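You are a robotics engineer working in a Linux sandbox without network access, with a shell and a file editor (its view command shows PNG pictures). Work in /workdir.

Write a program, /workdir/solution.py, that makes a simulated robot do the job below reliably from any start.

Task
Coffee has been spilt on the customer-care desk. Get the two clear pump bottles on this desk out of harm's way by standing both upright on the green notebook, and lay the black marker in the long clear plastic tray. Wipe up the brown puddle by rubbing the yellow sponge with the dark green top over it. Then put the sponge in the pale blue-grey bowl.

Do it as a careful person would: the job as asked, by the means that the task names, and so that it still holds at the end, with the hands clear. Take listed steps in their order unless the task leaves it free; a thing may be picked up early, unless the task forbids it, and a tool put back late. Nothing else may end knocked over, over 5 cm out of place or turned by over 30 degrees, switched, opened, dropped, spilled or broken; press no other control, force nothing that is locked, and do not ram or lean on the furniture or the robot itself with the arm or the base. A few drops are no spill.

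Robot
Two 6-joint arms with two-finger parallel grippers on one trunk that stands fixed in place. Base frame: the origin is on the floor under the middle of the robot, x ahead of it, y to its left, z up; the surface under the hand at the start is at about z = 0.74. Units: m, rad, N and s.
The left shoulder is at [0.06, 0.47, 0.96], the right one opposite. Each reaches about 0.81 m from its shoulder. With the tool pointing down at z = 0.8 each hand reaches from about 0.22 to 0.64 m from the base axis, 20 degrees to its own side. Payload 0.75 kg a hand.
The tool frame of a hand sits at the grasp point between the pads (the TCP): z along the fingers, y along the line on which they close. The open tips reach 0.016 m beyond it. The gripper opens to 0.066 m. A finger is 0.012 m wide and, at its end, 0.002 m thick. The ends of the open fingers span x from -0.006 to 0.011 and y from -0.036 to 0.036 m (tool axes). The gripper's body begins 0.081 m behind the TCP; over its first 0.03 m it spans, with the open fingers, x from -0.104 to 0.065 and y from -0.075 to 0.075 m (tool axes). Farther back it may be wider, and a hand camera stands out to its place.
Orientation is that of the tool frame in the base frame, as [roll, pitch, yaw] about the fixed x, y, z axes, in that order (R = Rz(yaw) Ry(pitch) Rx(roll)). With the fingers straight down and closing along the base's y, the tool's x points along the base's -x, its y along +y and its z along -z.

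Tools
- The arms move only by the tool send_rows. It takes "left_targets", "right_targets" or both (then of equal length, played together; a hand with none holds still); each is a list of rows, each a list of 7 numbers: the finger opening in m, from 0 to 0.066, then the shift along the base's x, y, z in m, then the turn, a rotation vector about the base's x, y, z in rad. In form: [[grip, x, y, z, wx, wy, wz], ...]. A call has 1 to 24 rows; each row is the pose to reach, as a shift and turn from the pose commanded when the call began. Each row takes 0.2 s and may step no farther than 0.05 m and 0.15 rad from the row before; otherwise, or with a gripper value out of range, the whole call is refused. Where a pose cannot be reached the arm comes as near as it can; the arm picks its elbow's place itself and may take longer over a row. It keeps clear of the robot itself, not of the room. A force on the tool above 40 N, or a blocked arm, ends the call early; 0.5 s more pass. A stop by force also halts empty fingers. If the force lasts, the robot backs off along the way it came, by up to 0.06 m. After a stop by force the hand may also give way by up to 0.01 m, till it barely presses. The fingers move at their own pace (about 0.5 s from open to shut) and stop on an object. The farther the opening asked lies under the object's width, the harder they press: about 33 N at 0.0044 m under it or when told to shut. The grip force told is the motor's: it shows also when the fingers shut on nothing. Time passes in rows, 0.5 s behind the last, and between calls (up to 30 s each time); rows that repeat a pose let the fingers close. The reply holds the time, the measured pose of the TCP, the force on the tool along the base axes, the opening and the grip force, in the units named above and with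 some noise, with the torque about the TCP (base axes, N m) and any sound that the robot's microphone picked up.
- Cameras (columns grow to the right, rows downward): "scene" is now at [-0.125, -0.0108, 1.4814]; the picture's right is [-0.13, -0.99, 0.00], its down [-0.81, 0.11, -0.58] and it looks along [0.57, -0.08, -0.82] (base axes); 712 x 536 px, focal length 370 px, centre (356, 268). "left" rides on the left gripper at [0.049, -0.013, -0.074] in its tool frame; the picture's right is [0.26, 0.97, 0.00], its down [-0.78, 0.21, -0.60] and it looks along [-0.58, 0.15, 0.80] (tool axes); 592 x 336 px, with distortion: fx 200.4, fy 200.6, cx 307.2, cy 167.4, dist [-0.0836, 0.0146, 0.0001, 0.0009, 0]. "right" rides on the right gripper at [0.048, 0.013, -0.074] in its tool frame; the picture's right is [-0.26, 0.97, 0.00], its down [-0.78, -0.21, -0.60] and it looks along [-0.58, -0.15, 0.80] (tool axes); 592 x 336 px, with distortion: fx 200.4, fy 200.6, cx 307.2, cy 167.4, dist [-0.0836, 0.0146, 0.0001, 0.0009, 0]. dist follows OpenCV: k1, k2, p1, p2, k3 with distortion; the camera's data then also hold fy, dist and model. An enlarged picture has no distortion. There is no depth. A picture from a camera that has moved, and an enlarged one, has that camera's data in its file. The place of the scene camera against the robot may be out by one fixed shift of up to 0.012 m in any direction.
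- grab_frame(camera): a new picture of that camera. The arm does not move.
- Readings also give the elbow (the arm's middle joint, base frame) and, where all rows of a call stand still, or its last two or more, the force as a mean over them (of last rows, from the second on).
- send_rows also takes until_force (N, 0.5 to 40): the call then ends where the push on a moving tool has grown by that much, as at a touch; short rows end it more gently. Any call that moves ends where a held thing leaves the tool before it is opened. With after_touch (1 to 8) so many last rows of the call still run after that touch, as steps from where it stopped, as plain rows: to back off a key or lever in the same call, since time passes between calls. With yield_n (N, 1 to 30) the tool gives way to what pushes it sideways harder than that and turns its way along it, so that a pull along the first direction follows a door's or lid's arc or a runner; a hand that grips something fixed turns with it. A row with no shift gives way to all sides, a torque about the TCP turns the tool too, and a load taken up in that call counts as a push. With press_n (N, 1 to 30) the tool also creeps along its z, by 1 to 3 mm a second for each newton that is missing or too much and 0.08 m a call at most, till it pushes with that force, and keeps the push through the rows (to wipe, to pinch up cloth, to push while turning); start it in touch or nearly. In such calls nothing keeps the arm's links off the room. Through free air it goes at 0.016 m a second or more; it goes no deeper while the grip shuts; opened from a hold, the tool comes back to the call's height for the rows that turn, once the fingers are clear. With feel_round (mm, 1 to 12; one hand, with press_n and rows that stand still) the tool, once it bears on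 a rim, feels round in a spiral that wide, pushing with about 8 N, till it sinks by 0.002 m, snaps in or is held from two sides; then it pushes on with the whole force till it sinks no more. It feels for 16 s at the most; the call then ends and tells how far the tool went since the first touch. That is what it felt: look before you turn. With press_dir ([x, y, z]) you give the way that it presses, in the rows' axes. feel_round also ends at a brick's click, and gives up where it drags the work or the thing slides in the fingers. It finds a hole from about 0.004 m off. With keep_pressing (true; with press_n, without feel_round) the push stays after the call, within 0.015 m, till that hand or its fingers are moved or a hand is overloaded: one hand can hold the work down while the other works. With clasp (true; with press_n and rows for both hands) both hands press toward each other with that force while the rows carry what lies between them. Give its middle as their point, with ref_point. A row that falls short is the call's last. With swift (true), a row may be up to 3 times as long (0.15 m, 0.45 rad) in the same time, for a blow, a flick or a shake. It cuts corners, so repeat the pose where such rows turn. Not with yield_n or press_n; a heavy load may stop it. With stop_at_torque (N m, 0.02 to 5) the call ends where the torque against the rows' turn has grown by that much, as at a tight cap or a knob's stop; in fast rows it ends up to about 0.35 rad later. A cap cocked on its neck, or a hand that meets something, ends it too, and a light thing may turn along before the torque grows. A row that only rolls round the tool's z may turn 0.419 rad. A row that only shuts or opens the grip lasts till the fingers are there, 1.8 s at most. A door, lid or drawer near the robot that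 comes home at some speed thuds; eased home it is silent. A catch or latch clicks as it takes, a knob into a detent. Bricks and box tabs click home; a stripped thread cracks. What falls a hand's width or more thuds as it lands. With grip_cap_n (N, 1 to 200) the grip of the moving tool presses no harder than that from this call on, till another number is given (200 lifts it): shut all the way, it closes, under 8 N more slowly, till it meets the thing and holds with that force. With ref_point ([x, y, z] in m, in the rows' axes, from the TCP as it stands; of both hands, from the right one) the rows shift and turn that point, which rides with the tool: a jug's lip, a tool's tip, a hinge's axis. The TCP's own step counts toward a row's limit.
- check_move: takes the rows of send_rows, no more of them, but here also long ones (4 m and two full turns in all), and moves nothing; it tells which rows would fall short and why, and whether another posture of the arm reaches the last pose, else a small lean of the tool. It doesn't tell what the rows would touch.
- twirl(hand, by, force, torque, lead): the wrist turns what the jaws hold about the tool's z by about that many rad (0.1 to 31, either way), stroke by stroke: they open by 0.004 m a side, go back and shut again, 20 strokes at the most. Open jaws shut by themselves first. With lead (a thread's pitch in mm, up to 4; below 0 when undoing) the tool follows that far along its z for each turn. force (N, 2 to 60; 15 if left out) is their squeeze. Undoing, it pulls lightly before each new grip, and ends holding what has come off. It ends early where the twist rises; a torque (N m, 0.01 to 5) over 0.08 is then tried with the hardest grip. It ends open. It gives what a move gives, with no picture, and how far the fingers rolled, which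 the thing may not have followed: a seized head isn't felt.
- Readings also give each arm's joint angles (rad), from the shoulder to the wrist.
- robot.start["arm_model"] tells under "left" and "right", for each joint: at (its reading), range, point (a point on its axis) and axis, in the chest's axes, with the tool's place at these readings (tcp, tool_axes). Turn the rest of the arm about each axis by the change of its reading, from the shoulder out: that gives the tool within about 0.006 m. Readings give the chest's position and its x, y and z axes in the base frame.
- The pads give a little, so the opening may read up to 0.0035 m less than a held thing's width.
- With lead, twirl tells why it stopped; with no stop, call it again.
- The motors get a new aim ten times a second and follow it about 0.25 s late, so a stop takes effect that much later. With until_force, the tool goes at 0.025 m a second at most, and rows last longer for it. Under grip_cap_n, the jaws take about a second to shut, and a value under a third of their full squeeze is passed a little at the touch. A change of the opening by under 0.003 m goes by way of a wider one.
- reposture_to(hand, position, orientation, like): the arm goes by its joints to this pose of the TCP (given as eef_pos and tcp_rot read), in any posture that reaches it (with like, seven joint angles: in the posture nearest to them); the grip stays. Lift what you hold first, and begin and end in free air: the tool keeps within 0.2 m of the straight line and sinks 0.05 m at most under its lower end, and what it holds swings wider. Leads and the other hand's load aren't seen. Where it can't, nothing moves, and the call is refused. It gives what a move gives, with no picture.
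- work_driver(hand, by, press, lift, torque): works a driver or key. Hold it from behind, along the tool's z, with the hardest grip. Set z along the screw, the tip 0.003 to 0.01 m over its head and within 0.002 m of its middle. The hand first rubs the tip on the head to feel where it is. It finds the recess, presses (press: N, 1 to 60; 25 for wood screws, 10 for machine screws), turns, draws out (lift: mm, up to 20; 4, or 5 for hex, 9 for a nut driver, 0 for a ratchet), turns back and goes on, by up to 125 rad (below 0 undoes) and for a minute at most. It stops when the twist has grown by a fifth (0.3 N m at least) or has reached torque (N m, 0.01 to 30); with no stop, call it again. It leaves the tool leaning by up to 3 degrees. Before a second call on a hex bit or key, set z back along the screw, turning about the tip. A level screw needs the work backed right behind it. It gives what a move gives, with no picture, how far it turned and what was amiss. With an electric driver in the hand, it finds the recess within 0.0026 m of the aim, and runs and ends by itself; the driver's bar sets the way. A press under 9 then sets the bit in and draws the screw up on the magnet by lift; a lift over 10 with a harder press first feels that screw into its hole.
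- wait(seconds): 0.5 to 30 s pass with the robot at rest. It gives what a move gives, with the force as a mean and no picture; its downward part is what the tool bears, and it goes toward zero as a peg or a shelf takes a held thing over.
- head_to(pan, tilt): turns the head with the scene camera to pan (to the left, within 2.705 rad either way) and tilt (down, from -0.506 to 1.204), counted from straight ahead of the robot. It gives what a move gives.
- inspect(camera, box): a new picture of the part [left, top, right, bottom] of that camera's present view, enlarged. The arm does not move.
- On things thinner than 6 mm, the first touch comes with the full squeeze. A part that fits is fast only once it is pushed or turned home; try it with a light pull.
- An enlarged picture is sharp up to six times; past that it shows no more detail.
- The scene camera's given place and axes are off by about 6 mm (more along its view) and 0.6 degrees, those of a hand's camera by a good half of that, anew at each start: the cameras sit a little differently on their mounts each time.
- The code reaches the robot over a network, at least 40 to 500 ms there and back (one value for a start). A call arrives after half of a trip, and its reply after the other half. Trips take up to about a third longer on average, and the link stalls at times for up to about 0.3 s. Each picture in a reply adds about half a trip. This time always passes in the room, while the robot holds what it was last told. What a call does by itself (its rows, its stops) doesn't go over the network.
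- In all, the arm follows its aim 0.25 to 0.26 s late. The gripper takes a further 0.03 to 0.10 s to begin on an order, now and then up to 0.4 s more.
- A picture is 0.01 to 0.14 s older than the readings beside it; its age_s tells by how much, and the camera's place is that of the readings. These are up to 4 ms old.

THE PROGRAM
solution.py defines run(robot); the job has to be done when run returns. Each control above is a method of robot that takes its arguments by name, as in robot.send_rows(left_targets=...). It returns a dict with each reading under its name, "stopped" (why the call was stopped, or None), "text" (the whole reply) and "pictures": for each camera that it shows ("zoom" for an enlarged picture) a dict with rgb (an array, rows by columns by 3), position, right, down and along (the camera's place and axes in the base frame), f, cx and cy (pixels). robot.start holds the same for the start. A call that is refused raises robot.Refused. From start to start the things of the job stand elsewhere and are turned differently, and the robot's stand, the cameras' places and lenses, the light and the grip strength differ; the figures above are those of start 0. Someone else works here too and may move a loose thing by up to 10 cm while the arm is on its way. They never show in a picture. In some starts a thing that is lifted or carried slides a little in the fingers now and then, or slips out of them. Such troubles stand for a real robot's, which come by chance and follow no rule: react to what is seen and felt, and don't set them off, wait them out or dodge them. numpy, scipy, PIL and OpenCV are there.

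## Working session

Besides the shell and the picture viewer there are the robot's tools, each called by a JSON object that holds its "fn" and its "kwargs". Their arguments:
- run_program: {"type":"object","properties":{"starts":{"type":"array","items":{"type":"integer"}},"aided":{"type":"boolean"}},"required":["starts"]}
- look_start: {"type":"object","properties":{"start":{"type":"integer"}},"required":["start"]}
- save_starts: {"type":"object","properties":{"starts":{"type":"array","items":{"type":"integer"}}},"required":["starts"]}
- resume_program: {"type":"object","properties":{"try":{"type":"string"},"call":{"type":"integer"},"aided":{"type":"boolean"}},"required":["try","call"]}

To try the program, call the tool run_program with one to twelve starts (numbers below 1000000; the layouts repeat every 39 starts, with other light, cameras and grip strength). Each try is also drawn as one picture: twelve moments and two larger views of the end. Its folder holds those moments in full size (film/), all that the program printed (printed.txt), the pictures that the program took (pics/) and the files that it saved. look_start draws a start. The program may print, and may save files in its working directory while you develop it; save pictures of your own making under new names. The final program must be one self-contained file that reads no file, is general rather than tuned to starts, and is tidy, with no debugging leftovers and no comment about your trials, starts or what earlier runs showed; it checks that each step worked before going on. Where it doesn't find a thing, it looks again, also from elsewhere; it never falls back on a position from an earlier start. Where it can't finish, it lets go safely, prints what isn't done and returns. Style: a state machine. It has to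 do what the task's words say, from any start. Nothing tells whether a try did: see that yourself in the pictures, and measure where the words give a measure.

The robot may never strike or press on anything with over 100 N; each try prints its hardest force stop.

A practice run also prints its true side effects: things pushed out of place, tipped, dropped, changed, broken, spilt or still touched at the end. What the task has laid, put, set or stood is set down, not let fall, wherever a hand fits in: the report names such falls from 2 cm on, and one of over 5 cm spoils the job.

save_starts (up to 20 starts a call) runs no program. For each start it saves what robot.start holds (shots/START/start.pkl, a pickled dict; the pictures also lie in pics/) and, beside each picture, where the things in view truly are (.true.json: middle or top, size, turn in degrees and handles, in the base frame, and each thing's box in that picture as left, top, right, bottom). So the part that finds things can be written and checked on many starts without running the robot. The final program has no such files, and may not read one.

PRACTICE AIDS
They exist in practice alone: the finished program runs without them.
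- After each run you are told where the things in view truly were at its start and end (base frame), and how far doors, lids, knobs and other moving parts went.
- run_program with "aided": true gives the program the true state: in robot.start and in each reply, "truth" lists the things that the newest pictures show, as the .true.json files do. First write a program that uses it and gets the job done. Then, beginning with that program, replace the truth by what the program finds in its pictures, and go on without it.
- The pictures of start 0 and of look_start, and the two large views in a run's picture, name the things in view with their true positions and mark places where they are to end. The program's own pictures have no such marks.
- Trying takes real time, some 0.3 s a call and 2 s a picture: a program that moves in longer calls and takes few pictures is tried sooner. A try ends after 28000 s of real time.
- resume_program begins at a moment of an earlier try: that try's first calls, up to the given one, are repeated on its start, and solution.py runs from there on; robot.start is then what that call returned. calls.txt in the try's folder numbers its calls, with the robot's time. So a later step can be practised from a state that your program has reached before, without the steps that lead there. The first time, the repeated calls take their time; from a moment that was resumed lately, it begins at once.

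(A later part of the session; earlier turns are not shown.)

{"fn": "run_program", "kwargs": {"starts": [2,3,14,29], "aided": true}}

```text
start 2: the program ran to its end; ended at 484 s after 256 calls; force stops 0; side effects: sanitizer tipped; sanitizer tipped; sponge tipped; sanitizer on the floor; sponge was laid on the spill, not wiped over it; picture: runs/013_start2/film.png
truly, at the start (base frame, m): front sanitizer bottle middle [0.546, 0.078, 0.835], turned 77.0 degrees; notebook middle [0.363, 0.242, 0.746], turned 35.0 degrees; back sanitizer bottle middle [0.574, -0.08, 0.831], turned -122.0 degrees; marker middle [0.48, -0.233, 0.749], turned -180.0 degrees; acrylic pen tray top [0.402, -0.33, 0.743], turned 180.0 degrees; sponge middle [0.31, 0.016, 0.756]; plastic bowl middle [0.342, -0.167, 0.768], turned 8.0 degrees; back sanitizer bottle pump middle [0.572, -0.084, 0.942], slid to -0.0 (shut 0.0, open 0.013); acrylic pen tray middle [0.402, -0.33, 0.764], turned 180.0 degrees; marker cap middle [0.479, -0.281, 0.75], turned -180.0 degrees; mug middle [0.59, 0.73, 0.787], turned 20.0 degrees; front sanitizer bottle pump middle [0.548, 0.074, 0.95], slid to -0.0 (shut 0.0, open 0.013); control key middle [0.591, -0.334, 0.754], slid to 0.0 (shut 0.0, open 0.003); caps key middle [0.616, -0.306, 0.756], slid to 0.0 (shut 0.0, open 0.003); shift key middle [0.609, -0.324, 0.755], slid to 0.0 (shut 0.0, open 0.003); tab key middle [0.625, -0.289, 0.757], slid to 0.0 (shut 0.0, open 0.003)
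truly, at the end (base frame, m): notebook middle [0.363, 0.242, 0.746], turned 35.0 degrees; back sanitizer bottle middle [0.495, 0.114, 0.771], turned -125.0 degrees; marker middle [0.411, -0.33, 0.753], turned 88.0 degrees; acrylic pen tray top [0.402, -0.329, 0.743], turned 179.0 degrees; sponge middle [0.304, -0.054, 0.756]; plastic bowl middle [0.342, -0.167, 0.768], turned 8.0 degrees; marker cap middle [0.364, -0.328, 0.754], turned 88.0 degrees; acrylic pen tray middle [0.402, -0.329, 0.764], turned 179.0 degrees; ticket card middle [0.57, 0.42, 0.74], turned -87.0 degrees; mug middle [0.59, 0.73, 0.787], turned 20.0 degrees
truly, parts that move: back sanitizer bottle pump slides from 0 (shut) to 13 (open) mm: -0 at the start, -0 to -0 on the way, -0 at the end; front sanitizer bottle pump slides from 0 (shut) to 13 (open) mm: -0 at the start, -0 to -0 on the way, -0 at the end; control key slides from 0 (shut) to 3 (open) mm: 0 at the start, 0 to 0 on the way, 0 at the end; caps key slides from 0 (shut) to 3 (open) mm: 0 at the start, 0 to 0 on the way, 0 at the end; shift key slides from 0 (shut) to 3 (open) mm: 0 at the start, 0 to 0 on the way, 0 at the end; tab key slides from 0 (shut) to 3 (open) mm: 0 at the start, 0 to 0 on the way, 0 at the end; tick key slides from 0 (shut) to 3 (open) mm: 0 at the start, 0 to 0 on the way, 0 at the end; escape key slides from 0 (shut) to 3 (open) mm: 0 at the start, 0 to 0 on the way, 0 at the end
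Setback in fetch_sponge: stopped in row 2 (right hand): the held thing left the tool; the commanded pose is now the measured one
Setback in fetch_sponge: the fingers do not hold the sponge
Setback in fetch_sponge: the hand does not see the sponge where it was
Setback in survey: not to be seen: bottle, sponge
Setback in survey: not to be seen: bottle, sponge
Setback in survey: not to be seen: bottle, sponge
Not done: wiping up the puddle; putting the sponge in the bowl

start 3: the program ran to its end; ended at 357 s after 181 calls; force stops 0; side effects: none; picture: runs/013_start3/film.png
truly, at the start (base frame, m): front sanitizer bottle middle [0.559, -0.025, 0.835], turned -22.0 degrees; notebook middle [0.352, 0.15, 0.746], turned -32.0 degrees; back sanitizer bottle middle [0.658, -0.102, 0.831], turned 111.0 degrees; marker middle [0.48, -0.333, 0.749], turned -180.0 degrees; acrylic pen tray top [0.402, -0.43, 0.743], turned 180.0 degrees; sponge middle [0.303, -0.072, 0.756]; plastic bowl middle [0.349, -0.262, 0.768], turned 168.0 degrees; front sanitizer bottle pump middle [0.555, -0.027, 0.95], slid to -0.0 (shut 0.0, open 0.013); extension card middle [0.56, 0.16, 0.74], turned -94.0 degrees; acrylic pen tray middle [0.402, -0.43, 0.764], turned 180.0 degrees; back sanitizer bottle pump middle [0.656, -0.098, 0.942], slid to -0.0 (shut 0.0, open 0.013); marker cap middle [0.479, -0.381, 0.75], turned -180.0 degrees; ticket card middle [0.57, 0.32, 0.74], turned -87.0 degrees; control key middle [0.591, -0.434, 0.754], slid to 0.0 (shut 0.0, open 0.003); caps key middle [0.616, -0.406, 0.756], slid to 0.0 (shut 0.0, open 0.003); shift key middle [0.609, -0.424, 0.755], slid to 0.0 (shut 0.0, open 0.003)
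truly, at the end (base frame, m): front sanitizer bottle middle [0.395, 0.183, 0.848], turned -6.0 degrees; notebook middle [0.352, 0.15, 0.746], turned -32.0 degrees; back sanitizer bottle middle [0.358, 0.098, 0.844], turned 146.0 degrees; marker middle [0.415, -0.427, 0.753], turned 95.0 degrees; acrylic pen tray top [0.403, -0.428, 0.743], turned -179.0 degrees; sponge middle [0.355, -0.27, 0.763]; plastic bowl middle [0.35, -0.261, 0.768], turned 168.0 degrees; marker cap middle [0.368, -0.43, 0.754], turned 95.0 degrees; acrylic pen tray middle [0.403, -0.428, 0.764], turned -179.0 degrees; front sanitizer bottle pump middle [0.392, 0.18, 0.963], slid to -0.0 (shut 0.0, open 0.013); mug middle [0.59, 0.63, 0.787], turned 20.0 degrees; control key middle [0.591, -0.434, 0.754], slid to 0.0 (shut 0.0, open 0.003); function key middle [0.611, -0.448, 0.754], slid to 0.0 (shut 0.0, open 0.003); back sanitizer bottle pump middle [0.354, 0.1, 0.955], slid to -0.0 (shut 0.0, open 0.013); shift key middle [0.609, -0.424, 0.755], slid to 0.0 (shut 0.0, open 0.003); caps key middle [0.616, -0.406, 0.756], slid to 0.0 (shut 0.0, open 0.003)
truly, parts that move: front sanitizer bottle pump slides from 0 (shut) to 13 (open) mm: -0 at the start, -0 to -0 on the way, -0 at the end; back sanitizer bottle pump slides from 0 (shut) to 13 (open) mm: -0 at the start, -0 to -0 on the way, -0 at the end; control key slides from 0 (shut) to 3 (open) mm: 0 at the start, 0 to 0 on the way, 0 at the end; caps key slides from 0 (shut) to 3 (open) mm: 0 at the start, 0 to 0 on the way, 0 at the end; shift key slides from 0 (shut) to 3 (open) mm: 0 at the start, 0 to 0 on the way, 0 at the end; tab key slides from 0 (shut) to 3 (open) mm: 0 at the start, 0 to 0 on the way, 0 at the end; function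 key slides from 0 (shut) to 3 (open) mm: 0 at the start, 0 to 0 on the way, 0 at the end; alt key slides from 0 (shut) to 3 (open) mm: 0 at the start, 0 to 0 on the way, 0 at the end
The job is done.

start 14: the program ran to its end; ended at 320 s after 171 calls; force stops 0; side effects: none; picture: runs/013_start14/film.png
truly, at the start (base frame, m): front sanitizer bottle middle [0.522, 0.119, 0.835], turned -175.0 degrees; notebook middle [0.31, 0.293, 0.746], turned 84.0 degrees; back sanitizer bottle middle [0.625, 0.074, 0.831], turned -32.0 degrees; marker middle [0.48, -0.183, 0.749], turned -180.0 degrees; acrylic pen tray top [0.402, -0.28, 0.743], turned 180.0 degrees; sponge middle [0.258, 0.06, 0.756]; plastic bowl middle [0.336, -0.114, 0.768], turned -79.0 degrees; front sanitizer bottle pump middle [0.525, 0.122, 0.95], slid to -0.0 (shut 0.0, open 0.013); back sanitizer bottle pump middle [0.629, 0.072, 0.942], slid to -0.0 (shut 0.0, open 0.013); extension card middle [0.56, 0.31, 0.74], turned -94.0 degrees; acrylic pen tray middle [0.402, -0.28, 0.764], turned 180.0 degrees; marker cap middle [0.479, -0.231, 0.75], turned -180.0 degrees; ticket card middle [0.57, 0.47, 0.74], turned -87.0 degrees; control key middle [0.591, -0.284, 0.754], slid to 0.0 (shut 0.0, open 0.003); tick key middle [0.632, -0.22, 0.758], slid to 0.0 (shut 0.0, open 0.003); tab key middle [0.625, -0.239, 0.757], slid to 0.0 (shut 0.0, open 0.003)
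truly, at the end (base frame, m): front sanitizer bottle middle [0.367, 0.297, 0.848], turned -167.0 degrees; notebook middle [0.31, 0.293, 0.746], turned 84.0 degrees; back sanitizer bottle middle [0.28, 0.27, 0.844], turned -36.0 degrees; marker middle [0.409, -0.286, 0.753], turned 92.0 degrees; acrylic pen tray top [0.401, -0.284, 0.743], turned -180.0 degrees; sponge middle [0.332, -0.109, 0.762]; plastic bowl middle [0.336, -0.112, 0.768], turned -79.0 degrees; front sanitizer bottle pump middle [0.37, 0.3, 0.963], slid to -0.0 (shut 0.0, open 0.013); back sanitizer bottle pump middle [0.284, 0.268, 0.955], slid to -0.0 (shut 0.0, open 0.013); marker cap middle [0.361, -0.286, 0.754], turned 92.0 degrees; acrylic pen tray middle [0.401, -0.284, 0.764], turned -180.0 degrees; ticket card middle [0.57, 0.47, 0.74], turned -87.0 degrees
truly, parts that move: front sanitizer bottle pump slides from 0 (shut) to 13 (open) mm: -0 at the start, -0 to -0 on the way, -0 at the end; back sanitizer bottle pump slides from 0 (shut) to 13 (open) mm: -0 at the start, -0 to -0 on the way, -0 at the end; control key slides from 0 (shut) to 3 (open) mm: 0 at the start, 0 to 0 on the way, 0 at the end; tick key slides from 0 (shut) to 3 (open) mm: 0 at the start, 0 to 0 on the way, 0 at the end; tab key slides from 0 (shut) to 3 (open) mm: 0 at the start, 0 to 0 on the way, 0 at the end; caps key slides from 0 (shut) to 3 (open) mm: 0 at the start, 0 to 0 on the way, 0 at the end; escape key slides from 0 (shut) to 3 (open) mm: 0 at the start, 0 to 0 on the way, 0 at the end; one key slides from 0 (shut) to 3 (open) mm: 0 at the start, 0 to 0 on the way, 0 at the end
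The job is done.

start 29: the program ran to its end; ended at 194 s after 128 calls; force stops 0; side effects: sponge was laid on the spill, not wiped over it; picture: runs/013_start29/film.png
truly, at the start (base frame, m): front sanitizer bottle middle [0.365, 0.398, 0.835], turned 164.0 degrees; notebook middle [0.202, 0.321, 0.746], turned -35.0 degrees; back sanitizer bottle middle [0.574, 0.409, 0.831], turned -80.0 degrees; marker middle [0.539, 0.139, 0.749], turned -135.0 degrees; acrylic pen tray top [0.554, 0.016, 0.743], turned -135.0 degrees; sponge middle [0.269, 0.184, 0.756]; plastic bowl middle [0.399, 0.093, 0.768], turned -68.0 degrees; front sanitizer bottle pump middle [0.369, 0.4, 0.95], slid to -0.0 (shut 0.0, open 0.013); back sanitizer bottle pump middle [0.575, 0.405, 0.942], slid to -0.0 (shut 0.0, open 0.013); acrylic pen tray middle [0.554, 0.016, 0.764], turned -135.0 degrees; extension card middle [0.247, 0.545, 0.74], turned -49.0 degrees; marker cap middle [0.572, 0.105, 0.75], turned -135.0 degrees; ticket card middle [0.141, 0.665, 0.74], turned -42.0 degrees; pencil middle [0.227, 0.735, 0.743], turned -135.0 degrees
truly, at the end (base frame, m): front sanitizer bottle middle [0.234, 0.259, 0.848], turned 127.0 degrees; notebook middle [0.202, 0.321, 0.746], turned -35.0 degrees; back sanitizer bottle middle [0.574, 0.409, 0.831], turned -80.0 degrees; marker middle [0.539, 0.139, 0.749], turned -135.0 degrees; acrylic pen tray top [0.554, 0.016, 0.743], turned -135.0 degrees; sponge middle [0.269, 0.184, 0.756]; plastic bowl middle [0.399, 0.093, 0.768], turned -68.0 degrees; front sanitizer bottle pump middle [0.239, 0.258, 0.963], slid to -0.0 (shut 0.0, open 0.013); back sanitizer bottle pump middle [0.575, 0.405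, 0.942], slid to -0.0 (shut 0.0, open 0.013); extension card middle [0.247, 0.545, 0.74], turned -49.0 degrees
truly, parts that move: front sanitizer bottle pump slides from 0 (shut) to 13 (open) mm: -0 at the start, -0 to -0 on the way, -0 at the end; back sanitizer bottle pump slides from 0 (shut) to 13 (open) mm: -0 at the start, -0 to -0 on the way, -0 at the end; escape key slides from 0 (shut) to 3 (open) mm: 0 at the start, 0 to 0 on the way, 0 at the end; tick key slides from 0 (shut) to 3 (open) mm: 0 at the start, 0 to 0 on the way, 0 at the end; one key slides from 0 (shut) to 3 (open) mm: 0 at the start, 0 to 0 on the way, 0 at the end; function one key slides from 0 (shut) to 3 (open) mm: 0 at the start, 0 to 0 on the way, 0 at the end; tab key slides from 0 (shut) to 3 (open) mm: 0 at the start, 0 to 0 on the way, 0 at the end; caps key slides from 0 (shut) to 3 (open) mm: 0 at the start, 0 to 0 on the way, 0 at the end
Setback in survey: not to be seen: notebook
Setback in survey: not to be seen: notebook
Setback in survey: not to be seen: notebook
Setback in survey: not to be seen: notebook
Not done: standing both bottles on the notebook; laying the marker in the tray; wiping up the puddle; putting the sponge in the bowl
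```

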